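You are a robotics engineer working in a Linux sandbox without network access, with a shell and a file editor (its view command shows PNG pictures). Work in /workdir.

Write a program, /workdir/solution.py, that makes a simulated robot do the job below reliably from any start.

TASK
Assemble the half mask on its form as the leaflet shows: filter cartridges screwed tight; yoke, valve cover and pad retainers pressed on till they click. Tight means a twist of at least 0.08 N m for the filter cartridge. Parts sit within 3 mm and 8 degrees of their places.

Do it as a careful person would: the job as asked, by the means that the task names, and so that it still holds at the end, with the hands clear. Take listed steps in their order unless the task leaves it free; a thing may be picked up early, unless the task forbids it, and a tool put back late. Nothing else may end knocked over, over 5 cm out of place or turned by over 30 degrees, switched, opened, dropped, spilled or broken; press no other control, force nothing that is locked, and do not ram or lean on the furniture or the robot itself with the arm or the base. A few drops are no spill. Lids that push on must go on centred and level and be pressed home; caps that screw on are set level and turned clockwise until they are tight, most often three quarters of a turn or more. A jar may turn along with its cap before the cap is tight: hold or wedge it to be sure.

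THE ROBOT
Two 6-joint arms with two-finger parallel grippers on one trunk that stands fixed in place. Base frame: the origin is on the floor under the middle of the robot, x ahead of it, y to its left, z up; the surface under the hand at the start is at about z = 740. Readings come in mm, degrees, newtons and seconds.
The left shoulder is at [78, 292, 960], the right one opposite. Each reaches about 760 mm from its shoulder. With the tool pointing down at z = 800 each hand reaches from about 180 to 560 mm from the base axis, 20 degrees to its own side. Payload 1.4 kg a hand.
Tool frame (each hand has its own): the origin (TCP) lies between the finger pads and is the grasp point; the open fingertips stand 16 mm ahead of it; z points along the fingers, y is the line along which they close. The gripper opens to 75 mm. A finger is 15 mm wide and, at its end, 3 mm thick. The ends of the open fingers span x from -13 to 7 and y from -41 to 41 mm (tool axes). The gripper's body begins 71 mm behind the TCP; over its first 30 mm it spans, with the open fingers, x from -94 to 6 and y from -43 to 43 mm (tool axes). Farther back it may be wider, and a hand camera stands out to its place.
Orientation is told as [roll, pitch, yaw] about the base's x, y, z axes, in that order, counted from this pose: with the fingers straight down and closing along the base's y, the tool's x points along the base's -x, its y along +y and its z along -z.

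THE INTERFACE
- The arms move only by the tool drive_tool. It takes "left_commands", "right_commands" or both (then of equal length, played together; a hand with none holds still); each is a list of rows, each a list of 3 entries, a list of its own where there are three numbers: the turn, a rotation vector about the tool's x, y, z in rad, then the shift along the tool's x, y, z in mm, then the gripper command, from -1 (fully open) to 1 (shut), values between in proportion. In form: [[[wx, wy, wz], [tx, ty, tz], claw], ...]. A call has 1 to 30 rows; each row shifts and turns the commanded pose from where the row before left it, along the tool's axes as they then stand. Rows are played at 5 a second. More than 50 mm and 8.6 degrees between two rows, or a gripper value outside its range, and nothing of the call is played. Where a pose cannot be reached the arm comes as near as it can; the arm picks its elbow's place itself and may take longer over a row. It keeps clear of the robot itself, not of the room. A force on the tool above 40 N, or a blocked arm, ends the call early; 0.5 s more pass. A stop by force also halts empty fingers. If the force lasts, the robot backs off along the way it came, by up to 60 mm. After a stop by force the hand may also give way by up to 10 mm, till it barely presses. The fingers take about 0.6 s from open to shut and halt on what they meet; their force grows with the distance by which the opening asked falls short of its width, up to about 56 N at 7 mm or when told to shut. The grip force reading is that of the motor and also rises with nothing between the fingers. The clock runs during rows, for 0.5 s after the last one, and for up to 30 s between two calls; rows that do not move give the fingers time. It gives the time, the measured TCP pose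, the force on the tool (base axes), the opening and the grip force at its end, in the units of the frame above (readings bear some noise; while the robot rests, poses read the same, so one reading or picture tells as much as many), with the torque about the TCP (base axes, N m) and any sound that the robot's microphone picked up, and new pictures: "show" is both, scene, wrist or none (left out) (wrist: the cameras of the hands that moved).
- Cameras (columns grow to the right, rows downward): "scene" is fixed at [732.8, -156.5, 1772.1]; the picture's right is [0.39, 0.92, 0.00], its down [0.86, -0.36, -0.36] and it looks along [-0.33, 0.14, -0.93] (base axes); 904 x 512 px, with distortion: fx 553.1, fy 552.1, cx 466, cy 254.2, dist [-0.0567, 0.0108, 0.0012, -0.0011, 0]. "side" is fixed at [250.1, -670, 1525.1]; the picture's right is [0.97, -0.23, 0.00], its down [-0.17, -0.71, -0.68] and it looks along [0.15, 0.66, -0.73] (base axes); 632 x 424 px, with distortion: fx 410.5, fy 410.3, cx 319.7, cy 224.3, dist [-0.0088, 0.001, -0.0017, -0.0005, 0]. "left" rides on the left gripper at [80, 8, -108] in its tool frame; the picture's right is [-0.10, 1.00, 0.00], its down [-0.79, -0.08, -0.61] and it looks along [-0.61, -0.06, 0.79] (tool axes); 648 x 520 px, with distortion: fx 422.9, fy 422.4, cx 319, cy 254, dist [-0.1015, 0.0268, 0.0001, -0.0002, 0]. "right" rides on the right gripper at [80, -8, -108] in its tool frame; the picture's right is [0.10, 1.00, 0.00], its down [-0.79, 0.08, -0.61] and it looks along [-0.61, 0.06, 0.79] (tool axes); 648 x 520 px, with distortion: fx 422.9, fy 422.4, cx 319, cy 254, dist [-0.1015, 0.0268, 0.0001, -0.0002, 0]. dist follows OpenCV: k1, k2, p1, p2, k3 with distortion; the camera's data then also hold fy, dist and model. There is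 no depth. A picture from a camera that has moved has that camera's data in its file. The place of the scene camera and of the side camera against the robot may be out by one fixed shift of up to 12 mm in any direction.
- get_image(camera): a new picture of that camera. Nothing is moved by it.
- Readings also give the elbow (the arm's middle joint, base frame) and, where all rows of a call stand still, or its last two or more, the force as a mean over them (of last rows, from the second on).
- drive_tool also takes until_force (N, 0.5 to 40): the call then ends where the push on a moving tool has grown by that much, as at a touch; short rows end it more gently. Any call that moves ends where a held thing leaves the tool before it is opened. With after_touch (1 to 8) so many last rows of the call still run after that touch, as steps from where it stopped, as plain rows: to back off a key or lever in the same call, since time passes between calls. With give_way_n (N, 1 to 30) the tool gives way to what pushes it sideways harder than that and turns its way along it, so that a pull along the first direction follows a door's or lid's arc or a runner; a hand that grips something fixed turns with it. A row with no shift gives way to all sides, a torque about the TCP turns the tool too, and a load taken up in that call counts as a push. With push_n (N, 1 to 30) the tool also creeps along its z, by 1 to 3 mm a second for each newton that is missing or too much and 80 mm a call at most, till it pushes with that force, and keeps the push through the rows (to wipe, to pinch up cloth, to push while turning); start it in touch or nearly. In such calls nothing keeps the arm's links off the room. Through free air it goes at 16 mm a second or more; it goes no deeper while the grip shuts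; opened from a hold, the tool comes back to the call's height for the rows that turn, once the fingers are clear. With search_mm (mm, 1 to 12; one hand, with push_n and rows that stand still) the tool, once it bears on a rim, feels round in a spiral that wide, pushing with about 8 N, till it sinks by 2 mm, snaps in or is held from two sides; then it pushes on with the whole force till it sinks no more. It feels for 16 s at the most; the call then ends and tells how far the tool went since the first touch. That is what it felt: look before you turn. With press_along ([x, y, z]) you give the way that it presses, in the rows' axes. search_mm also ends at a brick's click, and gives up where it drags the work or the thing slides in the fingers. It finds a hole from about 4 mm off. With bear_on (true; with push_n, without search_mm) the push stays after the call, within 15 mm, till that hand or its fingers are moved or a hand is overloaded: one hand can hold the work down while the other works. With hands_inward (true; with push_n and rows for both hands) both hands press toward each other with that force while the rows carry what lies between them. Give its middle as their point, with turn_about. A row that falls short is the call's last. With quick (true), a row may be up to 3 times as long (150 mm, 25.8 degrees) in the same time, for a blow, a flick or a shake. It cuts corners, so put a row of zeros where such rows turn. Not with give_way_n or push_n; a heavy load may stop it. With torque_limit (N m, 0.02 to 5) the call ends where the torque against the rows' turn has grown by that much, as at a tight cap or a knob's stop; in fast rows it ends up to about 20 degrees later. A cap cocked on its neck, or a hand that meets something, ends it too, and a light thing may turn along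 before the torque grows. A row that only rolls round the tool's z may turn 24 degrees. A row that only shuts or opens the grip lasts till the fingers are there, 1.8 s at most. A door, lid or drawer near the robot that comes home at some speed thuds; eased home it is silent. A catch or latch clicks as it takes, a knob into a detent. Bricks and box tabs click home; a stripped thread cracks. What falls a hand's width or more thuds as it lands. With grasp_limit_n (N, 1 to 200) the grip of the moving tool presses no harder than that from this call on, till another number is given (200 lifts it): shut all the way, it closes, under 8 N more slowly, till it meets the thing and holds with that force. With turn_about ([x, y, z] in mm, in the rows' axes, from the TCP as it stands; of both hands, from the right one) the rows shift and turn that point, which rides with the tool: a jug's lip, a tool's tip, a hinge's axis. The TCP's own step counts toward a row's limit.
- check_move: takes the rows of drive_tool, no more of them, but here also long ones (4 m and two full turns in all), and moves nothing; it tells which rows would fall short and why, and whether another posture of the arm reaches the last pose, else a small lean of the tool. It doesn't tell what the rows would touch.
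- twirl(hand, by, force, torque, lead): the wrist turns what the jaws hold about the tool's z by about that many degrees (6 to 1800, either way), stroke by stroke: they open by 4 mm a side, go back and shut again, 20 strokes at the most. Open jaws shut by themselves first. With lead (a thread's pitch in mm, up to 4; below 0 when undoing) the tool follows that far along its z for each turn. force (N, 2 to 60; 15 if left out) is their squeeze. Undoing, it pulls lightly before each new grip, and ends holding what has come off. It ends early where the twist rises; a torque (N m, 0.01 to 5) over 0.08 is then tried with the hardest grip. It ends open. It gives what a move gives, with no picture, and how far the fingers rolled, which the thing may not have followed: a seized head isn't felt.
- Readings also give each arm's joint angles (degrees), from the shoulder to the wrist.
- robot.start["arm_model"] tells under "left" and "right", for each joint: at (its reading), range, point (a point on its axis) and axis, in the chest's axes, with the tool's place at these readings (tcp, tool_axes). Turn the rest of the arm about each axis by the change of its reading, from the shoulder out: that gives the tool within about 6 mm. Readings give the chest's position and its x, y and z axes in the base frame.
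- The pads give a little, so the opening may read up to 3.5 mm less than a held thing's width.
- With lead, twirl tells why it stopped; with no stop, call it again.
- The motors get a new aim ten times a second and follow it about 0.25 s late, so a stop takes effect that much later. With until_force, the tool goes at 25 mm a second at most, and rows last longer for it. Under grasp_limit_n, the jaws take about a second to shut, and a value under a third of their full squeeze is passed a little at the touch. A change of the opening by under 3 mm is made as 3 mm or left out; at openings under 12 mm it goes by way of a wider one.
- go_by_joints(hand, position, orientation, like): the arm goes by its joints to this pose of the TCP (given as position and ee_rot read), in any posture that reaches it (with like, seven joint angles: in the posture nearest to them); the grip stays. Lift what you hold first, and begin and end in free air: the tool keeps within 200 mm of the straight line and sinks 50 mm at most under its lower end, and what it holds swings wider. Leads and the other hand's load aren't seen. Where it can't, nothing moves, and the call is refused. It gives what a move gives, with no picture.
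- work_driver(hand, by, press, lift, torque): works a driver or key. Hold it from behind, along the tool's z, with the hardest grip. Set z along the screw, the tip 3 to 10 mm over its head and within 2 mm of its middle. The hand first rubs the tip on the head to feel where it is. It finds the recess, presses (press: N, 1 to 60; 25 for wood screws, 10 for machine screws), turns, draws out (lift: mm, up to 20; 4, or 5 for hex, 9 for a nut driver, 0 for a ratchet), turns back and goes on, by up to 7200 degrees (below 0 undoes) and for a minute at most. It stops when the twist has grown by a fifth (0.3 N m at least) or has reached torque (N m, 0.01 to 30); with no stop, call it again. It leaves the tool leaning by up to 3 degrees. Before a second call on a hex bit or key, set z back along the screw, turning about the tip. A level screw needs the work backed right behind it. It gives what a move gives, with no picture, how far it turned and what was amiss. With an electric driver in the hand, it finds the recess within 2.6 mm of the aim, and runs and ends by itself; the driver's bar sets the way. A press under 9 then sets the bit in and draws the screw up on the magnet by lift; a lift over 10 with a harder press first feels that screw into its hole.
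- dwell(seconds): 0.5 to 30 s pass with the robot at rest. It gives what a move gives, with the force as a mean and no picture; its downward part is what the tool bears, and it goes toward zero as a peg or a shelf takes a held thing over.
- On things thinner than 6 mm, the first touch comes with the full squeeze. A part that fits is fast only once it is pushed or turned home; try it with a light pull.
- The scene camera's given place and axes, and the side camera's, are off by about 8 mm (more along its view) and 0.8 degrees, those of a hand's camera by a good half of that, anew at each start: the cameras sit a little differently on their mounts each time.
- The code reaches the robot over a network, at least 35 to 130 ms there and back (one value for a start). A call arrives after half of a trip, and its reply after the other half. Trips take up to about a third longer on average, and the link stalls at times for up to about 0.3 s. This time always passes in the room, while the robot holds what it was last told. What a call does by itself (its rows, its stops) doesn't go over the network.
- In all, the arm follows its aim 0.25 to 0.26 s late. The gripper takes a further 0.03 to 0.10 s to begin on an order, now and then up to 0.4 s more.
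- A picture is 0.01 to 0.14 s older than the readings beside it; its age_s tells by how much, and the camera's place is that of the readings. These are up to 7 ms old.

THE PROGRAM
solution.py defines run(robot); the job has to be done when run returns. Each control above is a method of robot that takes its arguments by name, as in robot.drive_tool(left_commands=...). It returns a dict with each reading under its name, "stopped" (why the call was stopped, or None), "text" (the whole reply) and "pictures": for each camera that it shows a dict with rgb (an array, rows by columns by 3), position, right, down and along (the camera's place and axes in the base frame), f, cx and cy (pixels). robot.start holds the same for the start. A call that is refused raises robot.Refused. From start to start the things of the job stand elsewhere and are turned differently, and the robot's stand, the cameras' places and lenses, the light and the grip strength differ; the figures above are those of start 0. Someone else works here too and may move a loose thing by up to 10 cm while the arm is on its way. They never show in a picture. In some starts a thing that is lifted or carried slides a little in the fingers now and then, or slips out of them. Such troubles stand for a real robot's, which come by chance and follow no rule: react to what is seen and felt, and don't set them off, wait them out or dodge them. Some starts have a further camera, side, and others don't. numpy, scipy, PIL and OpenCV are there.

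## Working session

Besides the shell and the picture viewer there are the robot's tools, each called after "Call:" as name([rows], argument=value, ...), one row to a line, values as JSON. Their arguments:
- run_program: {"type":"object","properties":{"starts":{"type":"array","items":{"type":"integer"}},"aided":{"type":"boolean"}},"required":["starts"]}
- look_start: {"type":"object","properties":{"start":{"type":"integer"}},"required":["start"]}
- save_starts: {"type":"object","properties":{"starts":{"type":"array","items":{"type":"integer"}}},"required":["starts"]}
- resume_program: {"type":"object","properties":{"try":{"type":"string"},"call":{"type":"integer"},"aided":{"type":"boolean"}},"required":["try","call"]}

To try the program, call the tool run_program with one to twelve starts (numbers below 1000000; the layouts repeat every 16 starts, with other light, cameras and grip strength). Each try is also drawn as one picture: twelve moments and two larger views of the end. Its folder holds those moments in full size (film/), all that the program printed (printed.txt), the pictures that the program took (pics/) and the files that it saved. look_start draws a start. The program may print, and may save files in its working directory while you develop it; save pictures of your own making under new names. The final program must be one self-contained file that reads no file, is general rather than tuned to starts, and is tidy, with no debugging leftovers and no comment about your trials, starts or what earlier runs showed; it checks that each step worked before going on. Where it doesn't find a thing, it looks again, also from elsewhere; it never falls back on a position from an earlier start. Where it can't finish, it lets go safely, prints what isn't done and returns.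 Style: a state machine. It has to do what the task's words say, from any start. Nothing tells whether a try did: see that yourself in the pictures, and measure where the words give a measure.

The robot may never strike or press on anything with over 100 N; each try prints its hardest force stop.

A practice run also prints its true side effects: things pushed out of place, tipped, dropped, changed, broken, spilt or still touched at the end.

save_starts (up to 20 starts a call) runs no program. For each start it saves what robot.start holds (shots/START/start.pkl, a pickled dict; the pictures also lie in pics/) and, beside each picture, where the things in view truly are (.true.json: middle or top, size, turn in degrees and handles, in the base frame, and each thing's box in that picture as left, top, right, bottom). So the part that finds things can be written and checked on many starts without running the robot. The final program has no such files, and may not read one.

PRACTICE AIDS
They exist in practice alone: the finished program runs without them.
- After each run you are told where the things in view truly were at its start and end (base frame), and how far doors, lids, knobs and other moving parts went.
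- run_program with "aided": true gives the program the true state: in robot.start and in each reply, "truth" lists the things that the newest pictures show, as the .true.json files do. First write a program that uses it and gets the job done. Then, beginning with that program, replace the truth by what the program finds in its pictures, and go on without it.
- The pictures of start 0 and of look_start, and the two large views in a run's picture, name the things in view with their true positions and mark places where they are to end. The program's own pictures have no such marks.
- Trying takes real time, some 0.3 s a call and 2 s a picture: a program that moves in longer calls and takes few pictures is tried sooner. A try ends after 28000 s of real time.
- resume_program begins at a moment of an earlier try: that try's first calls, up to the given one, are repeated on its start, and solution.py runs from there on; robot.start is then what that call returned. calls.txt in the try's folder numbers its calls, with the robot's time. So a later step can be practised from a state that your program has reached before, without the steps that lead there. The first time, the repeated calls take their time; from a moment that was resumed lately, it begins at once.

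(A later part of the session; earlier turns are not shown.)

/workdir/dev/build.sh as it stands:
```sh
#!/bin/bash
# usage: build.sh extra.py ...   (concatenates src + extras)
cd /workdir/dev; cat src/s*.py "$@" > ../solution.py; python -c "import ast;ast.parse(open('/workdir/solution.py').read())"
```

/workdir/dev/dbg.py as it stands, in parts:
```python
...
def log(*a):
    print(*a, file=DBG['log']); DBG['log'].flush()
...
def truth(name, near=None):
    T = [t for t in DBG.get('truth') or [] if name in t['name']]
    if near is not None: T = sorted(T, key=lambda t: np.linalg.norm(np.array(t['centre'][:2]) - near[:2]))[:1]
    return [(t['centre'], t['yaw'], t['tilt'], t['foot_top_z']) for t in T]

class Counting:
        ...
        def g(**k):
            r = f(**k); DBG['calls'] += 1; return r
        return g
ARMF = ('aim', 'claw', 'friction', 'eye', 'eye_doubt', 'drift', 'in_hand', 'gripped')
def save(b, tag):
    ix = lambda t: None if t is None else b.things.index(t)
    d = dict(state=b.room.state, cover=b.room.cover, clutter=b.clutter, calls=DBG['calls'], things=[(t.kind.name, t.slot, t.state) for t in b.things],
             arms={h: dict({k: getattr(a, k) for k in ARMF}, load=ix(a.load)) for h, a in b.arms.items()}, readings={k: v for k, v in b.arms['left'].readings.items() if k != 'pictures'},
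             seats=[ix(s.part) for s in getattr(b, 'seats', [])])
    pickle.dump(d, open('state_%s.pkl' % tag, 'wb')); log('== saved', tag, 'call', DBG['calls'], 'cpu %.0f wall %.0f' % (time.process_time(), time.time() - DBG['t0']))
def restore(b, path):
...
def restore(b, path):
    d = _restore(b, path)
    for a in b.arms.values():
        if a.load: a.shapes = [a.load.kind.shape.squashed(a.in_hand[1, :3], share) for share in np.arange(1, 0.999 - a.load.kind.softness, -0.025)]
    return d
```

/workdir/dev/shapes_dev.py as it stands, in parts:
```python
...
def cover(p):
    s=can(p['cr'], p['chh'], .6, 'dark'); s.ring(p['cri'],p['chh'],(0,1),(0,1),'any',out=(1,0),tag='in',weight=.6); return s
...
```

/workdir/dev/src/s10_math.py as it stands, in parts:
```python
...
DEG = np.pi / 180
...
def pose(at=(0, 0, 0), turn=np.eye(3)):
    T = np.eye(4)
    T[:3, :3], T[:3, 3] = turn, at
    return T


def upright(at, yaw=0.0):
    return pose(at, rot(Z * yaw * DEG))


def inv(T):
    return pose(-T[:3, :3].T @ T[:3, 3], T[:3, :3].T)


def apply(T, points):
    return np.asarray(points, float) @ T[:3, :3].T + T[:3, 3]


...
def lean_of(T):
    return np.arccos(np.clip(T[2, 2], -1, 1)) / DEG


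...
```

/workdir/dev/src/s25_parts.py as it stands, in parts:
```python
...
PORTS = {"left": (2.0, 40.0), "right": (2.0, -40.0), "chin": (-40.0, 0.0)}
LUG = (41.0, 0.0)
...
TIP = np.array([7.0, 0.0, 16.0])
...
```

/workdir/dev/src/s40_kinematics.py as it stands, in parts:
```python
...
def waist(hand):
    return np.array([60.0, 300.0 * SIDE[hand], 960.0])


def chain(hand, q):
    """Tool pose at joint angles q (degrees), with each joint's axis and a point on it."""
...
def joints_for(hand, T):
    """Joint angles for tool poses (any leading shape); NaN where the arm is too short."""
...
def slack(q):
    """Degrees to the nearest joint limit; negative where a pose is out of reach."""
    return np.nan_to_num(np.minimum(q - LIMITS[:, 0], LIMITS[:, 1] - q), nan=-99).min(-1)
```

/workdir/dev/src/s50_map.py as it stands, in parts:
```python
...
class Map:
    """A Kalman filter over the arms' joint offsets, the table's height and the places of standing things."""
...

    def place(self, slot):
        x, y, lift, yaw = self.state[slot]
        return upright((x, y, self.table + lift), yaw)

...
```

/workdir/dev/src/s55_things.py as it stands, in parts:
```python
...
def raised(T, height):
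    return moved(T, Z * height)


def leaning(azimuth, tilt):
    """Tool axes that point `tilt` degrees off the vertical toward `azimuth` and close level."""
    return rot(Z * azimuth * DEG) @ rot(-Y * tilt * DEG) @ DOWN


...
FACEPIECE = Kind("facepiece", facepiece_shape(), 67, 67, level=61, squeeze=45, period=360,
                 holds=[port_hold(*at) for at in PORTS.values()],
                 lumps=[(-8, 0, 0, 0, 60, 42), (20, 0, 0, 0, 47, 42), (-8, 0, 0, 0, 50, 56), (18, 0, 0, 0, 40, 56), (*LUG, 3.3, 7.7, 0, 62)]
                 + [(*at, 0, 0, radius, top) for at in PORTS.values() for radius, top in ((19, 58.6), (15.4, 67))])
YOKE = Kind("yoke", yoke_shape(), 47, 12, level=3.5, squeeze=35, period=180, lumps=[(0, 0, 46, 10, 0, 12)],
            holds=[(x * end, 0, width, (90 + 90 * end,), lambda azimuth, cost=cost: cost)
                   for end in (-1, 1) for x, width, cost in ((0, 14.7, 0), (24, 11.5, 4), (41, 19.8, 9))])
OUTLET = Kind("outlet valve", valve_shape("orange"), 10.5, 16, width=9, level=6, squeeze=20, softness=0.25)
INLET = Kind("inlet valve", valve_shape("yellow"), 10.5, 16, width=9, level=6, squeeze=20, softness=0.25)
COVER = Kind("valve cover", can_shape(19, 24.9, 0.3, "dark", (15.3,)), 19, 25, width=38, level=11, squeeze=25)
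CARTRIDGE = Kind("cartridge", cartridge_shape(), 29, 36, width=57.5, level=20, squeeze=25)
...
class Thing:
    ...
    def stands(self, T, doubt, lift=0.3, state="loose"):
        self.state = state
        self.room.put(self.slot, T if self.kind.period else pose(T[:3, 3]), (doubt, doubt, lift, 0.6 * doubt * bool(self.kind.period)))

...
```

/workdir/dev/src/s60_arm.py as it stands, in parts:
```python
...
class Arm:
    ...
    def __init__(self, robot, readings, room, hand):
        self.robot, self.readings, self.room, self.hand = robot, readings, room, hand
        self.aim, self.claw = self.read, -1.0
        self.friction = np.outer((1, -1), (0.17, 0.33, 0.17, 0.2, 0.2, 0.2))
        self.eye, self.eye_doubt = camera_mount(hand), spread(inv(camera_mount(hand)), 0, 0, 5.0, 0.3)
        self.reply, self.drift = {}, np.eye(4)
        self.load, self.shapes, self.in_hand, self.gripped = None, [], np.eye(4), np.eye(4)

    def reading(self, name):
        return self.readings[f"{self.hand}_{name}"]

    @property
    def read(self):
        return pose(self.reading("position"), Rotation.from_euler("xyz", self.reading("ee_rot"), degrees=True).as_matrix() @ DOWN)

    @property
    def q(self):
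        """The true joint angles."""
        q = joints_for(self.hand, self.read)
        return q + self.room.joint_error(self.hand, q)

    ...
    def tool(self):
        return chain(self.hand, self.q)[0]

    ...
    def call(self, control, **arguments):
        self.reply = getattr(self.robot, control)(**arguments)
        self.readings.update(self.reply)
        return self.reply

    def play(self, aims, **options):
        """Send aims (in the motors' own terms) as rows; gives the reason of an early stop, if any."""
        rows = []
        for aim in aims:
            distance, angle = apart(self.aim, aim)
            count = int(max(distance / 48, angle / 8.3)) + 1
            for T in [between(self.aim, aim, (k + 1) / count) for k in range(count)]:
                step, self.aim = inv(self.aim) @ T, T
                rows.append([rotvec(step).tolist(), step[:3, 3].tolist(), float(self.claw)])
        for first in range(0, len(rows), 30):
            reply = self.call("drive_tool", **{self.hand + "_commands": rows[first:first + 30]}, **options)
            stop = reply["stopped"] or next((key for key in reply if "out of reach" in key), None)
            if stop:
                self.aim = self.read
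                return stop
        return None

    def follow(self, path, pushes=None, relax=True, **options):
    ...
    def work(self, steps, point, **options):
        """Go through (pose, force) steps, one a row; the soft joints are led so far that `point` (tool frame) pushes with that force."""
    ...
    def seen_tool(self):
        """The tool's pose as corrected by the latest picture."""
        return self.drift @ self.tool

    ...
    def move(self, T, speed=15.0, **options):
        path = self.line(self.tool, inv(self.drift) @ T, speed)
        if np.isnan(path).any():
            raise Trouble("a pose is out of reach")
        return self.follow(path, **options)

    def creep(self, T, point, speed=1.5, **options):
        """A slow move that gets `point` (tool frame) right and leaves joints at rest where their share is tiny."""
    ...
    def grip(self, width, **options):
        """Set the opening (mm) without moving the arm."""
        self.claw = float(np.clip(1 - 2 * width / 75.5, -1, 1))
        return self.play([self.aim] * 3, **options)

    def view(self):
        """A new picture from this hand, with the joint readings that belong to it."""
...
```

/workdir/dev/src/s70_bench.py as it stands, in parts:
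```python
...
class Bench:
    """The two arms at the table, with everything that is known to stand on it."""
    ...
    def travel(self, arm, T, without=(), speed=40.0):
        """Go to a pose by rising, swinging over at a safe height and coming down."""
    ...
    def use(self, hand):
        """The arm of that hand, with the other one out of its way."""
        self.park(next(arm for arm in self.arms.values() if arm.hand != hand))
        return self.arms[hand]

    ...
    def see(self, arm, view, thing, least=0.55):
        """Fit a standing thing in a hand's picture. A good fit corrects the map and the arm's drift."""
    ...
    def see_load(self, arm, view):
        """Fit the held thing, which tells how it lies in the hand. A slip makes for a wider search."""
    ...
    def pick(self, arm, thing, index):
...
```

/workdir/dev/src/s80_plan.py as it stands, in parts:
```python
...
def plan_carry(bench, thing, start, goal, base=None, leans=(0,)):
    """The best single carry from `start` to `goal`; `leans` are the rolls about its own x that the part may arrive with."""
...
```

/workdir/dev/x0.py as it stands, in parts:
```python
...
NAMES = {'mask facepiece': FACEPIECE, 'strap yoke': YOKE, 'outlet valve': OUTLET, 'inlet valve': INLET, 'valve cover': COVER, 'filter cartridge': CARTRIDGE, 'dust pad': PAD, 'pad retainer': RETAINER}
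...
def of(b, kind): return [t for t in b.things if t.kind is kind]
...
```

```bash
cd /workdir; ls runs/020_start0 | head -30; tail -60 runs/020_start0/log.txt | cut -c1-220; ls start0/pics
```

```text
calls.txt
film
film.png
log.txt
mot.pkl
pics
printed.txt
solution.py
state_set.pkl
v000.jpg
v000.pkl
v001.jpg
v001.pkl
v002.jpg
v002.pkl
v003.jpg
v003.pkl
v004.jpg
v004.pkl
v005.jpg
v005.pkl
v006.jpg
v006.pkl
v007.jpg
v007.pkl
v008.jpg
v008.pkl
v009.jpg
v009.pkl
v010.jpg
  hover [0.68 1.35 8.78]
  v019 see facepiece OK score 0.73 n 506 surprise 0.2 sd [0.12 0.06 0.2 ] at [554.39 -24.23 749.56] -0.3 drift [ 0.12 -0.1   0.03]
  v019 load yoke OK score 0.76 n 171 surprise 0.7 sd [0.15 0.09 0.52] moved [ 0.03  0.   -0.06] [ 0.06 -0.01  0.02] w 14.0
  hover [ 1.6   1.62 10.63]
  v020 see facepiece OK score 0.73 n 533 surprise 0.4 sd [0.12 0.05 0.21] at [554.4  -24.24 749.57] -0.3 drift [-0.26  0.14 -0.72]
  v020 load yoke OK score 0.77 n 173 surprise 0.6 sd [0.15 0.09 0.51] moved [ 0.05  0.07 -0.06] [-0.18  0.02  0.12] w 14.0
  hover [-0.32  0.6  14.99]
  v021 see facepiece OK score 0.73 n 532 surprise 0.5 sd [0.12 0.05 0.21] at [554.38 -24.25 749.57] -0.3 drift [ 0.62  0.8  -0.18]
  v021 load yoke OK score 0.77 n 172 surprise 0.6 sd [0.15 0.09 0.51] moved [-0.   -0.   -0.01] [-0.02 -0.    0.  ] w 14.0
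  hover [ 0.08 -0.32 14.93]
  v022 see facepiece OK score 0.71 n 475 surprise 0.3 sd [0.12 0.06 0.21] at [554.38 -24.25 749.56] -0.3 drift [0.13 0.02 0.4 ]
  v022 load yoke OK score 0.76 n 172 surprise 0.7 sd [0.15 0.09 0.52] moved [-0.11 -0.08  0.17] [ 0.1  -0.02 -0.12] w 14.0
TRIAL [  0.08  -0.32  14.93 -15.84   0.41   0.  ] [ -0.53  -0.85   4.67 -16.03   0.67   0.09] [([593.0, -20.0, 813.0], 90.0, 17, [804.0, 822.0])]
  v023 see facepiece OK score 0.73 n 515 surprise 0.2 sd [0.12 0.06 0.2 ] at [554.38 -24.25 749.57] -0.3 drift [-0.11 -0.17 -0.31]
  v023 load yoke OK score 0.77 n 172 surprise 0.7 sd [0.15 0.09 0.51] moved [ 0.07 -0.   -0.09] [ 0.09  0.02 -0.02] w 14.0
  hover [ 0.23  1.47 11.42]
  v024 see facepiece OK score 0.73 n 541 surprise 0.3 sd [0.12 0.05 0.21] at [554.39 -24.24 749.57] -0.3 drift [-0.18 -0.28  0.17]
  v024 load yoke OK score 0.76 n 174 surprise 0.6 sd [0.15 0.09 0.51] moved [ 0.02  0.1  -0.03] [-0.17 -0.    0.09] w 14.0
  hover [-0.23 -1.03 15.51]
  v025 see facepiece OK score 0.70 n 476 surprise 0.4 sd [0.12 0.06 0.21] at [554.39 -24.23 749.57] -0.3 drift [-0.08 -0.65  0.3 ]
  v025 load yoke OK score 0.75 n 172 surprise 0.7 sd [0.15 0.09 0.52] moved [-0.05 -0.11  0.09] [ 0.1   0.01 -0.08] w 14.0
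TRIAL [ -0.23  -1.03  15.51 -16.12   0.68   0.15] [ -0.84  -0.89   4.59 -15.88   0.75   0.06] [([593.0, -20.0, 813.0], 90.0, 17, [804.0, 822.0])]
  v026 see facepiece OK score 0.73 n 497 surprise 0.7 sd [0.12 0.06 0.2 ] at [554.4  -24.23 749.58] -0.3 drift [-0.49 -0.35 -0.7 ]
  v026 load yoke OK score 0.75 n 172 surprise 0.7 sd [0.15 0.09 0.52] moved [-0.02 -0.    0.01] [-0.06 -0.02  0.05] w 14.0
  hover [0.61 1.81 8.61]
  v027 see facepiece OK score 0.73 n 531 surprise 0.5 sd [0.12 0.05 0.21] at [554.4  -24.22 749.58] -0.3 drift [-0.28 -0.49  0.09]
  v027 load yoke OK score 0.77 n 173 surprise 0.6 sd [0.15 0.09 0.51] moved [ 0.08  0.07 -0.1 ] [0.03 0.02 0.06] w 14.0
  hover [-0.24  0.17 15.07]
  v028 see facepiece OK score 0.71 n 474 surprise 0.3 sd [0.12 0.06 0.21] at [554.41 -24.21 749.57] -0.3 drift [-0.23 -0.36  0.28]
  v028 load yoke OK score 0.74 n 172 surprise 0.7 sd [0.15 0.09 0.52] moved [-0.06 -0.07  0.05] [ 0.02 -0.01 -0.1 ] w 14.0
TRIAL [ -0.24   0.17  15.07 -15.92   0.14  -0.12] [ -0.93  -0.71   4.58 -16.25   0.32   0.04] [([594.0, -20.0, 813.0], 90.0, 17, [804.0, 822.0])]
  v029 see facepiece OK score 0.76 n 558 surprise 0.3 sd [0.12 0.05 0.23] at [554.41 -24.22 749.58] -0.3 drift [0.04 0.24 0.3 ]
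  v029 see yoke OK score 0.82 n 268 surprise 0.4 sd [0.09 0.14 0.63] at [595.43 -24.39 802.77] 89.5 drift [-0.2  -0.05 -0.32]
[([595.0, -20.0, 809.0], 90.0, 0, [803.0, 815.0])] [[ 0.   -1.    0.   41.03]
 [ 1.    0.    0.    0.11]
 [ 0.    0.    1.   53.21]
 [ 0.    0.    0.    1.  ]]
== saved set call 130 cpu 16 wall 113
PRESS 6 [ 412.3 -468.8  756.8] [1.2, 0.1, 6.6] [-0.13  1.42  0.76 -0.19 -0.08 -0.04] 15 mm 2 deg
PRESS 10 [ 411.8 -469.7  756.4] [-0.4, 1.2, 8.7] [-0.16  2.    1.23 -0.38 -0.17 -0.29] 22 mm 3 deg
PRESS 14 [ 411.8 -469.   755.8] [0.5, -1.0, 12.0] [-0.1   3.01  1.98 -0.53 -0.19 -0.19] 34 mm 4 deg
PRESS 18 [ 411.2 -469.9  755. ] [-0.6, 0.1, 15.8] [-0.06  3.88  2.25 -0.87 -0.18 -0.  ] 42 mm 5 deg
PRESS 22 [ 411.5 -468.7  754.5] [1.5, -0.2, 19.4] [ 0.06  4.89  3.01 -1.03 -0.16 -0.11] 54 mm 7 deg
PRESS 26 [ 411.1 -469.7  753.9] [-1.4, 1.4, 22.8] [-0.01  5.74  3.4  -1.48 -0.31 -0.13] 61 mm 8 deg
PRESS 30 [ 409.4 -467.3  752. ] [0.6, 0.7, 28.0] [ 0.01  6.67  3.89 -1.67 -0.26  0.06] 71 mm 9 deg
PRESS 34 [ 408.  -468.8  750.7] [-0.5, 1.1, 28.5] [-0.03  7.33  4.4  -2.33 -0.45 -0.23] 77 mm 9 deg
PRESS 6 [ 567.1 -323.6  758.7] [-2.0, 0.8, 6.2] [0.11 1.75 1.55 1.27 0.25 0.11] 31 mm 5 deg
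PRESS 10 [ 566.6 -322.1  757.8] [1.7, -0.5, 8.1] [0.07 2.89 2.05 2.64 0.3  0.12] 50 mm 8 deg
PRESS 14 [ 565.8 -323.4  756.8] [-1.3, 0.0, 11.2] [-0.06  3.92  3.03  3.43  0.55 -0.07] 68 mm 10 deg
PRESS 18 [ 564.2 -320.9  755.8] [0.3, -0.1, 13.8] [-0.03  5.9   2.56  5.62  0.41  0.03] 88 mm 14 deg
PRESS 22 [ 563.  -323.4  753.7] [1.5, 0.7, 20.7] [-0.06  7.48  3.51  6.47  0.55 -0.15] 111 mm 17 deg
PRESS 26 [ 561.3 -321.8  751.8] [0.8, 0.0, 23.0] [0.11 7.95 4.38 7.22 0.56 0.12] 123 mm 20 deg
PRESS 30 [ 560.2 -321.8  749.7] [-2.2, 0.9, 24.9] [-0.2   9.15  5.01  8.04  0.68 -0.24] 140 mm 22 deg
PRESS 34 [ 558.4 -322.   745.4] [1.2, -0.2, 28.8] [-0.19 10.    5.8   9.16  0.65 -0.21] 155 mm 25 deg
PRESS 6 [ 562.4 -390.2  759.1] [1.6, -1.1, 6.2] [-0.12  1.78  1.18  4.25  0.06  0.09] 43 mm 7 deg
PRESS 10 [ 561.5 -392.6  758.4] [0.4, 0.8, 8.0] [0.04 2.75 2.1  6.53 0.18 0.1 ] 68 mm 11 deg
PRESS 14 [ 559.6 -390.7  756.3] [2.7, 0.6, 10.2] [0.18 4.15 2.71 9.99 0.46 0.08] 98 mm 17 deg
  t=277 STOPPED stopped in row 6 (right hand): the arm was blocked (hand on something outside); the commanded pose is now the measured one
  t=277 reply {'stopped in row 6 (right hand)': 'the arm was blocked (hand on something outside); the commanded pose is now the measured one'}
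PRESS 18 [ 570.2 -392.7  765.7] [0.0, -0.3, -1.0] [0. 0. 0. 0. 0. 0.] 0 mm 0 deg
000_left.json
000_left.png
000_right.json
000_right.png
000_scene.json
000_scene.png
000_side.json
000_side.png
```

View /workdir/start0/pics/000_scene.png

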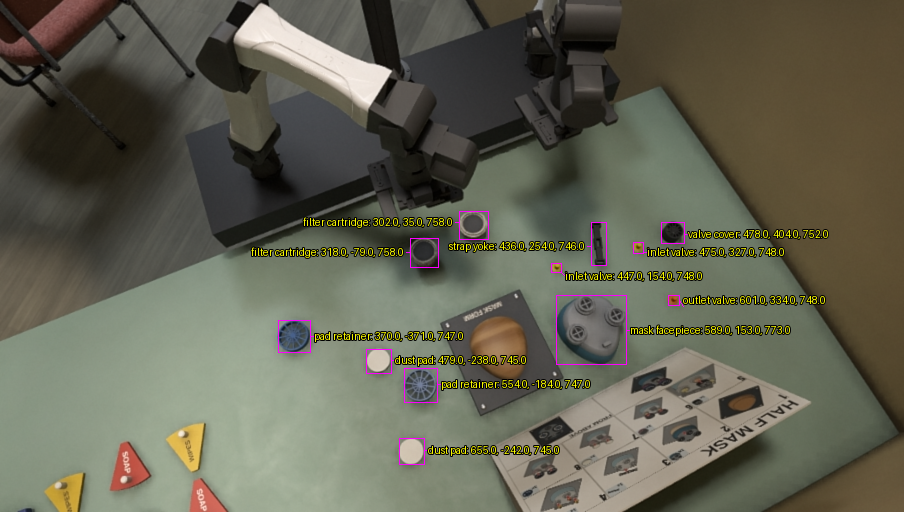

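```bash
cd /workdir/dev; cat > x8.py <<'E'
exec(open('/workdir/dev/x5.py').read().split('def run')[0])
def pushpose(b, point, azs):
    best = []
    for a in b.arms.values():
        off = b.room.state[Map.OFFSETS[a.hand]]
        for az in azs:
            for tilt in np.arange(3, 50, 1.0):
                R = leaning(az, tilt); T = pose(point - R @ TIP, R)
                if min(slack(joints_for(a.hand, T) - off) - 8, slack(joints_for(a.hand, raised(T, 20)) - off) - 2) > 0:
                    _, axes, pts = chain(a.hand, joints_for(a.hand, T)); lev = np.cross(axes, point - pts)[:, 2]
                    best.append((np.linalg.norm(lev[3:]), a.hand, az, tilt, T, lev)); break
    best.sort(key=lambda x: x[0]); [log(x[:4], x[5]) for x in best]
    return best[0]
def run(robot):
    robot = Counting(robot)
    b = Bench(robot); restore(b, '/workdir/runs/020_start0/state_set.pkl')
    face, yoke = of(b, FACEPIECE)[0], of(b, YOKE)[0]
    top = lambda: apply(face.place, (*LUG, 65.2))
    _, hand, az, tilt, T, _ = pushpose(b, top(), (-20, -10, 0, 10, 20))
    a = b.use(hand); a.grip(21); R = T[:3, :3]
    at = lambda h: pose(top() + Z * h - R @ TIP, R)
    b.travel(a, at(15))
    def look():
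        v = a.view(); b.see(a, v, face); yoke.stands(yoke.place, 1, 2, 'mounted'); b.see(a, v, yoke); log('yoke', (inv(face.place) @ yoke.place)[:3, 3], 'tip', apply(a.seen_tool(), TIP) - top(), truth('yoke'), truth('face'))
    look(); a.creep(at(5), TIP); look(); a.creep(at(-1), TIP, relax=False); look()
    T = at(-1); f0 = 0
    for f in (4, 8, 12, 16, 20, 24):
        stop = a.work([(T, -Z * g) for g in np.linspace(f0, f, 5)[1:]], TIP); f0 = f
        log('PRESS', f, a.reading('force'), joints_for(hand, a.aim) - joints_for(hand, a.read), a.reply['text'][-300:] if f == 4 else ''); look()
        if stop: break
    else: a.work([(T, -Z * g) for g in np.linspace(f0, 0, 10)[1:]], TIP)
    a.move(at(20)); look(); save(b, 'pressed')
E
./build.sh dbg.py x0.py x8.py
```

```text
(no output)
```

Call:
resume_program(try="020_start0", call=130, aided=true)

```text
start 0: the program ran to its end; ended at 230 s after 20 calls; force stops 0; side effects: none; picture: runs/021_start0/film.png
truly, at the start (base frame, mm): mask facepiece middle [589.0, 153.0, 773.0], turned -89.0 degrees; inlet valve middle [447.0, 154.0, 748.0], turned 134.0 degrees; inlet valve middle [475.0, 327.0, 748.0], turned -105.0 degrees; outlet valve middle [601.0, 334.0, 748.0], turned -16.0 degrees; dust pad middle [479.0, -238.0, 745.0], turned -161.0 degrees; dust pad middle [655.0, -242.0, 745.0], turned -25.0 degrees; valve cover middle [478.0, 404.0, 752.0], turned -105.0 degrees; strap yoke middle [436.0, 254.0, 746.0], turned 157.0 degrees; filter cartridge middle [302.0, 35.0, 758.0], turned 129.0 degrees; pad retainer middle [370.0, -371.0, 747.0], turned -13.0 degrees; filter cartridge middle [318.0, -79.0, 758.0], turned 15.0 degrees; pad retainer middle [554.0, -184.0,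 747.0], turned 179.0 degrees
truly, at the end (base frame, mm): mask facepiece middle [554.0, -20.0, 783.0], turned -90.0 degrees; inlet valve middle [447.0, 154.0, 748.0], turned 134.0 degrees; inlet valve middle [475.0, 327.0, 748.0], turned -105.0 degrees; outlet valve middle [601.0, 334.0, 748.0], turned -16.0 degrees; dust pad middle [479.0, -238.0, 745.0], turned -161.0 degrees; dust pad middle [655.0, -242.0, 745.0], turned -25.0 degrees; valve cover middle [478.0, 404.0, 752.0], turned -105.0 degrees; strap yoke middle [595.0, -20.0, 808.0], turned 90.0 degrees; filter cartridge middle [302.0, 35.0, 758.0], turned 129.0 degrees; pad retainer middle [370.0, -371.0, 747.0], turned -13.0 degrees; filter cartridge middle [318.0, -79.0, 758.0], turned 15.0 degrees; pad retainer middle [554.0, -184.0, 747.0], turned 179.0 degrees; leaflet middle [795.0, 97.0, 873.0], turned -88.0 degrees
```

```bash
cd /workdir; cat runs/021*/log.txt | cut -c1-260
```

```text
(np.float64(89.39352780072802), 'right', 10, np.float64(32.0)) [   0.   -581.87 -340.31  -88.15   14.87   -0.  ]
(np.float64(92.00035044674232), 'right', 20, np.float64(32.0)) [   0.   -582.07 -343.64  -91.79    6.27   -0.  ]
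(np.float64(92.60783020321188), 'right', 0, np.float64(34.0)) [   0.   -581.37 -340.94  -88.93   25.85   -0.  ]
(np.float64(96.5575178242642), 'right', -10, np.float64(37.0)) [   0.   -580.37 -339.81  -87.92   39.93    0.  ]
(np.float64(100.64936118408187), 'right', -20, np.float64(41.0)) [   0.   -578.57 -334.41  -82.32   57.91   -0.  ]
(np.float64(111.82044742087332), 'left', -20, np.float64(37.0)) [   0.   -605.88 -363.07 -111.16   12.13   -0.  ]
(np.float64(115.24567636546124), 'left', -10, np.float64(39.0)) [   0.   -605.31 -364.09 -112.59   24.6     0.  ]
(np.float64(115.3487756781141), 'left', 0, np.float64(41.0)) [   0.   -604.28 -360.51 -108.73   38.53   -0.  ]
(np.float64(121.49658329385977), 'left', 10, np.float64(46.0)) [   0.   -602.04 -357.97 -106.68   58.15   -0.  ]
  v000 see facepiece OK score 0.77 n 355 surprise 2.1 sd [0.11 0.08 0.25] at [553.91 -24.76 749.71] -0.4 drift [0.79 2.01 0.98]
  v000 see yoke OK score 0.86 n 264 surprise 1.3 sd [0.07 0.08 0.31] at [594.89 -24.95 802.81] 89.6 drift [0.25 1.5  0.75]
yoke [40.81 -0.26 53.18] tip [-0.8   3.6  16.17] [([595.0, -20.0, 809.0], 90.0, 0, [803.0, 815.0])] [([554.0, -20.0, 783.0], -90.0, 0, [750.0, 817.0])]
  v001 see facepiece OK score 0.73 n 429 surprise 1.9 sd [0.08 0.06 0.16] at [553.88 -24.6  749.8 ] -0.4 drift [-0.35  3.07  0.55]
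  v001 see yoke OK score 0.85 n 250 surprise 1.2 sd [0.08 0.07 0.31] at [594.83 -25.37 802.94] 89.7 drift [-0.73  2.06  0.15]
yoke [40.92 -0.73 53.06] tip [-1.56  2.3   3.48] [([595.0, -20.0, 809.0], 90.0, 0, [803.0, 815.0])] [([554.0, -20.0, 783.0], -90.0, 0, [750.0, 817.0])]
  v002 see facepiece OK score 0.72 n 428 surprise 1.5 sd [0.08 0.06 0.15] at [553.84 -24.43 749.91] -0.4 drift [-0.12  2.33  1.48]
  v002 see yoke OK score 0.86 n 254 surprise 0.9 sd [0.07 0.06 0.29] at [594.83 -25.64 802.59] 89.9 drift [-0.35  1.33  0.47]
yoke [41.01 -1.02 52.61] tip [1.06 1.89 1.36] [([595.0, -20.0, 809.0], 90.0, 0, [803.0, 815.0])] [([554.0, -20.0, 783.0], -90.0, 0, [750.0, 817.0])]
PRESS 4 [-4.4, -1.7, 3.5] [-0.23  1.66  1.93  1.88 -0.32 -0.2 ]  21.2
right_finger_force: 0.1
right_joint angles: [30.2, 65.7, 0.0, 39.7, 41.8, 100.9, 13.3]
right_elbow: [285.1, -168.9, 1069.1]
right joints allow a turn about the tool's z of: [100.0, -130.0]
chest position: [-0.1, 0.0, 959.9]
chest axes: [[1.0, 0.0, 0.0001], [0.0, 1.0, 0.0], [-0.0001, 0.0, 1.0]]
  v003 see facepiece OK score 0.69 n 433 surprise 1.5 sd [0.08 0.06 0.15] at [553.78 -24.4  749.95] -0.5 drift [0.32 1.79 2.2 ]
  v003 see yoke OK score 0.85 n 251 surprise 0.8 sd [0.08 0.06 0.3 ] at [594.73 -25.87 801.94] 89.9 drift [0.01 0.87 0.69]
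yoke [40.95 -1.22 51.95] tip [0.83 1.57 0.2 ] [([595.0, -20.0, 809.0], 90.0, 0, [803.0, 815.0])] [([554.0, -20.0, 783.0], -90.0, 0, [750.0, 817.0])]
PRESS 8 [3.0, 1.8, 6.8] [-0.23  3.32  1.38  4.63 -0.25  0.01] 
  v004 see facepiece OK score 0.70 n 438 surprise 1.9 sd [0.08 0.06 0.15] at [553.74 -24.4  749.95] -0.5 drift [0.66 1.71 2.86]
  v004 see yoke OK score 0.86 n 250 surprise 0.8 sd [0.08 0.06 0.3 ] at [594.54 -26.07 801.31] 90.0 drift [0.23 0.7  0.8 ]
yoke [40.79 -1.42 51.34] tip [ 0.61  1.78 -0.48] [([595.0, -20.0, 809.0], 90.0, 0, [803.0, 815.0])] [([554.0, -20.0, 783.0], -90.0, 0, [750.0, 817.0])]
PRESS 12 [1.0, 1.5, 10.9] [-0.26  5.01  3.08  6.18 -0.57  0.04] 
  v005 see facepiece OK score 0.71 n 436 surprise 2.5 sd [0.08 0.06 0.15] at [553.72 -24.42 749.91] -0.5 drift [1.42 1.4  4.09]
  v005 see yoke OK score 0.85 n 249 surprise 1.1 sd [0.07 0.06 0.3 ] at [594.23 -26.22 800.35] 89.9 drift [0.68 0.3  1.21]
yoke [40.48 -1.52 50.42] tip [ 0.31  1.69 -1.5 ] [([595.0, -20.0, 809.0], 90.0, 0, [803.0, 815.0])] [([554.0, -20.0, 783.0], -90.0, 0, [750.0, 817.0])]
  t=225 reply {'heard': 'snap'}
PRESS 16 [1.1, 0.9, 14.5] [-0.26  6.1   3.92  8.32 -0.79 -0.22] 
  v006 see facepiece OK score 0.71 n 442 surprise 3.3 sd [0.08 0.06 0.15] at [553.66 -24.49 749.89] -0.5 drift [2.6  1.37 5.03]
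  v006 see yoke OK score 0.84 n 245 surprise 1.7 sd [0.08 0.07 0.3 ] at [593.63 -26.38 799.1 ] 90.0 drift [ 1.55 -0.09  1.95]
yoke [39.91 -1.6  49.22] tip [-0.29  1.37 -2.73] [([595.0, -20.0, 808.0], 90.0, 0, [802.0, 814.0])] [([554.0, -20.0, 783.0], -90.0, 0, [750.0, 817.0])]
  t=228 STOPPED stopped in row 6 (right hand): the arm was blocked (hand on something outside); the commanded pose is now the measured one
  t=228 reply {'stopped in row 6 (right hand)': 'the arm was blocked (hand on something outside); the commanded pose is now the measured one'}
PRESS 20 [-2.4, -1.8, -0.8] [0. 0. 0. 0. 0. 0.] 
  v007 see facepiece OK score 0.69 n 425 surprise 0.8 sd [0.08 0.05 0.15] at [553.69 -24.49 749.92] -0.5 drift [ 0.46  0.57 -0.15]
  v007 see yoke OK score 0.80 n 264 surprise 1.2 sd [0.08 0.06 0.29] at [593.7  -26.26 800.54] 89.9 drift [-0.54 -0.69 -1.63]
yoke [40.01 -1.4  50.69] tip [4.65 4.48 1.08] [([595.0, -20.0, 808.0], 90.0, 0, [802.0, 814.0])] [([554.0, -20.0, 783.0], -90.0, 0, [750.0, 817.0])]
  v008 see facepiece OK score 0.75 n 429 surprise 0.5 sd [0.1  0.08 0.18] at [553.7  -24.52 749.87] -0.5 drift [-0.39  0.63 -0.37]
  v008 see yoke OK score 0.85 n 269 surprise 1.1 sd [0.08 0.08 0.34] at [594.07 -26.03 801.27] 89.8 drift [-0.87 -0.4  -1.26]
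yoke [40.41 -1.14 51.36] tip [-8.26 -1.28 11.76] [([595.0, -20.0, 808.0], 90.0, 0, [802.0, 814.0])] [([554.0, -20.0, 783.0], -90.0, 0, [750.0, 817.0])]
== saved pressed call 150 cpu 7 wall 113
```

```bash
cd /workdir/dev
python - <<'E'
import re
p='src/s60_arm.py'; s=open(p).read()
s=s.replace("""        self.reply, self.drift = {}, np.eye(4)
""","""        self.heard, self.drift, self.in_step = "", np.eye(4), True
""")
s=s.replace("""        self.reply = getattr(self.robot, control)(**arguments)
        self.readings.update(self.reply)
        return self.reply
""","""        reply = getattr(self.robot, control)(**arguments)
        self.readings.update(reply)
        self.heard += reply.get("heard") or ""
        return reply
""")
s=s.replace("""                self.aim = self.read
                return stop
        return None
""","""                self.aim, self.in_step = self.read, False
                return stop
        return None

    def get_in_step(self):
        \"\"\"After a stop the motors' aim is not known exactly: set it anew, in free air.\"\"\"
        if not self.in_step:
            self.aim, self.in_step = self.read, True
            self.call("go_by_joints", hand=self.hand, position=self.reading("position"), orientation=self.reading("ee_rot"))
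""")
open(p,'w').write(s)
p='src/s50_map.py'; s=open(p).read()
s=s.replace("""    def place(self, slot):""","""    def loosen(self, slot, doubt):
        self.cover[slot, slot] += np.diag(np.square(doubt))

    def place(self, slot):""")
open(p,'w').write(s)
p='src/s55_things.py'; s=open(p).read()
s=s.replace("""    @property
    def place(self):""","""    def loosen(self, doubt):
        self.room.loosen(self.slot, (doubt, doubt, 0.3 * doubt, 0.8 * doubt * bool(self.kind.period)))

    @property
    def place(self):""")
open(p,'w').write(s)
E
cat > x9.py <<'E'
class Seat:
    def __init__(self, kind, base, at, mouth, rest=0.0, fixing=None, span=0.0, yaw=0.0):
        self.kind, self.base, self.local, self.mouth, self.rest, self.fixing, self.span = kind, base, upright(at, yaw), mouth, rest, fixing, span
        self.part = None
    @property
    def place(self): return self.base.place @ self.local
def sight(b, a, seat):
    v = a.view(); b.see(a, v, seat.base); b.see_load(a, v)
    E = inv(seat.place) @ a.seen_tool() @ a.in_hand
    log('   rel', E[:3, 3], 'lean %.1f' % lean_of(E), truth(TN[seat.kind], a.tool[:3, 3]), a.reading('force'))
    return E
TN = {v: k for k, v in NAMES.items()}
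def carry(b, seat, part):
    p = plan_carry(b, part, part.place, seat.place, seat.base); log('plan', part.kind.name, p.score, p.arm.hand, part.kind.tilts[p.grip], p.turn)
    a = b.use(p.arm.hand); b.pick(a, part, p.grip); seat.part = part
    stance = upright((0, 0, 0), p.turn)
    def at(h, aside=(0, 0)): return seat.place @ pose((*aside, h)) @ stance @ inv(a.in_hand)
    b.travel(a, at(seat.mouth + 20))
    for k in range(5):
        E = sight(b, a, seat)
        for n in range(5):
            a.creep(at(seat.mouth + 6), a.in_hand[:3, 3]); E = sight(b, a, seat)
            if np.hypot(*E[:2, 3]) < .6 and E[2, 3] > seat.mouth + 1: break
        a.creep(at(seat.rest - 2), a.in_hand[:3, 3], relax=False); E = sight(b, a, seat)
        if E[2, 3] < min(seat.mouth - 2.2, seat.rest + 2.5) and lean_of(E) < 5: break
        a.move(at(seat.mouth + 10), speed=4)
    return a
def release(b, a, seat):
    a.grip(min(75, a.width + 12)); a.load = None; seat.part.stands(raised(seat.place, seat.rest), 1, 2, 'mounted')
    a.move(raised(a.seen_tool(), 25), speed=4); inspect(b, a, seat)
def inspect(b, a, seat):
    v = a.view(); f = b.see(a, v, seat.base); g = b.see(a, v, seat.part)
    log('INSPECT', seat.kind.name, f and g and (inv(seat.local) @ inv(f.T) @ g.T)[:3, 3], truth(TN[seat.kind], seat.place[:3, 3]), truth('face'))
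def pushpose(b, point):
    best = []
    for a in b.arms.values():
        off = b.room.state[Map.OFFSETS[a.hand]]; out = point - waist(a.hand); az = np.arctan2(out[1], out[0]) / DEG
        for tilt in np.arange(3, 50, 1.0):
            R = leaning(az, tilt); T = pose(point - R @ TIP, R)
            if min(slack(joints_for(a.hand, T) - off) - 8, slack(joints_for(a.hand, raised(T, 20)) - off) - 2) > 0:
                best.append((tilt, a.hand, R)); break
    return min(best, key=lambda x: x[0])
def press(b, seat):
    top = lambda: apply(seat.part.place, (0, 0, seat.kind.height))
    tilt, hand, R = pushpose(b, top()); log('push tilt', tilt, hand)
    a = b.use(hand); a.grip(seat.span)
    at = lambda h: pose(top() + Z * h - R @ TIP, R)
    b.travel(a, at(15)); inspect(b, a, seat); a.creep(at(5), TIP); inspect(b, a, seat); a.creep(at(-1), TIP, relax=False)
    T = at(-1); f0 = 0; a.heard = ''
    for f in (4, 7, 10, 13, 16, 19, 22, 25, 28):
        stop = a.work([(T, -Z * g) for g in np.linspace(f0, f, 4)[1:]], TIP); f0 = f
        log('PRESS', f, a.reading('force'), joints_for(hand, a.aim) - joints_for(hand, a.read), a.heard)
        if stop or a.heard: break
    if not stop: a.work([(T, -Z * g) for g in np.linspace(f0, 0, 8)[1:]], TIP)
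    a.move(at(25)); a.get_in_step(); seat.part.loosen(2); inspect(b, a, seat)
def run(robot):
    robot = Counting(robot)
    b = Bench(robot); restore(b, '/workdir/runs/021_start0/state_pressed.pkl')
    a = b.arms['right']; a.move(raised(a.tool, 20)); a.in_step = False; a.get_in_step()
    face = of(b, FACEPIECE)[0]
    for part, port in ((of(b, OUTLET)[0], 'chin'), (of(b, INLET)[0], 'left'), (of(b, INLET)[1], 'right')):
        seat = Seat(part.kind, face, (*PORTS[port], 62.8), 4.2)
        release(b, carry(b, seat, part), seat)
    save(b, 'valves')
    seat = Seat(COVER, face, (*PORTS['chin'], 58.6), 8.4, 1.2, span=10)
    release(b, carry(b, seat, of(b, COVER)[0]), seat); press(b, seat); save(b, 'cover')
    seat = Seat(CARTRIDGE, face, (*PORTS['right'], 58.6), 8.4, 3)
    a = carry(b, seat, of(b, CARTRIDGE)[1]); save(b, 'cart'); release(b, a, seat); save(b, 'rest')
E
sed -i "s/ARMF = ('aim', 'claw', 'friction', /ARMF = ('aim', 'claw', /" dbg.py
./build.sh dbg.py x0.py x9.py
```

```text
(no output)
```

Call:
resume_program(try="021_start0", call=150, aided=true)

```text
start 0: the program ran to its end; ended at 749 s after 296 calls; force stops 0; side effects: none; picture: runs/022_start0/film.png
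truly, at the start (base frame, mm): mask facepiece middle [589.0, 153.0, 773.0], turned -89.0 degrees; inlet valve middle [447.0, 154.0, 748.0], turned 134.0 degrees; inlet valve middle [475.0, 327.0, 748.0], turned -105.0 degrees; outlet valve middle [601.0, 334.0, 748.0], turned -16.0 degrees; dust pad middle [479.0, -238.0, 745.0], turned -161.0 degrees; dust pad middle [655.0, -242.0, 745.0], turned -25.0 degrees; valve cover middle [478.0, 404.0, 752.0], turned -105.0 degrees; strap yoke middle [436.0, 254.0, 746.0], turned 157.0 degrees; filter cartridge middle [302.0, 35.0, 758.0], turned 129.0 degrees; pad retainer middle [370.0, -371.0, 747.0], turned -13.0 degrees; filter cartridge middle [318.0, -79.0, 758.0], turned 15.0 degrees; pad retainer middle [554.0, -184.0, 747.0], turned 179.0 degrees
truly, at the end (base frame, mm): mask facepiece middle [554.0, -20.0, 783.0], turned -90.0 degrees; inlet valve middle [549.0, 14.0, 822.0], turned 154.0 degrees; inlet valve middle [556.0, -60.0, 820.0], turned -135.0 degrees; outlet valve middle [514.0, -20.0, 820.0], turned -48.0 degrees; dust pad middle [479.0, -238.0, 745.0], turned -161.0 degrees; dust pad middle [655.0, -242.0, 745.0], turned -25.0 degrees; valve cover middle [514.0, -20.0, 821.0], turned -136.0 degrees; strap yoke middle [595.0, -20.0, 808.0], turned 91.0 degrees; filter cartridge middle [302.0, 35.0, 758.0], turned 129.0 degrees; pad retainer middle [370.0, -371.0, 747.0], turned -13.0 degrees; filter cartridge middle [556.0, -60.0, 832.0], turned -31.0 degrees; pad retainer middle [554.0, -184.0, 747.0], turned 179.0 degrees; leaflet middle [795.0, 97.0, 873.0], turned -88.0 degrees
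```

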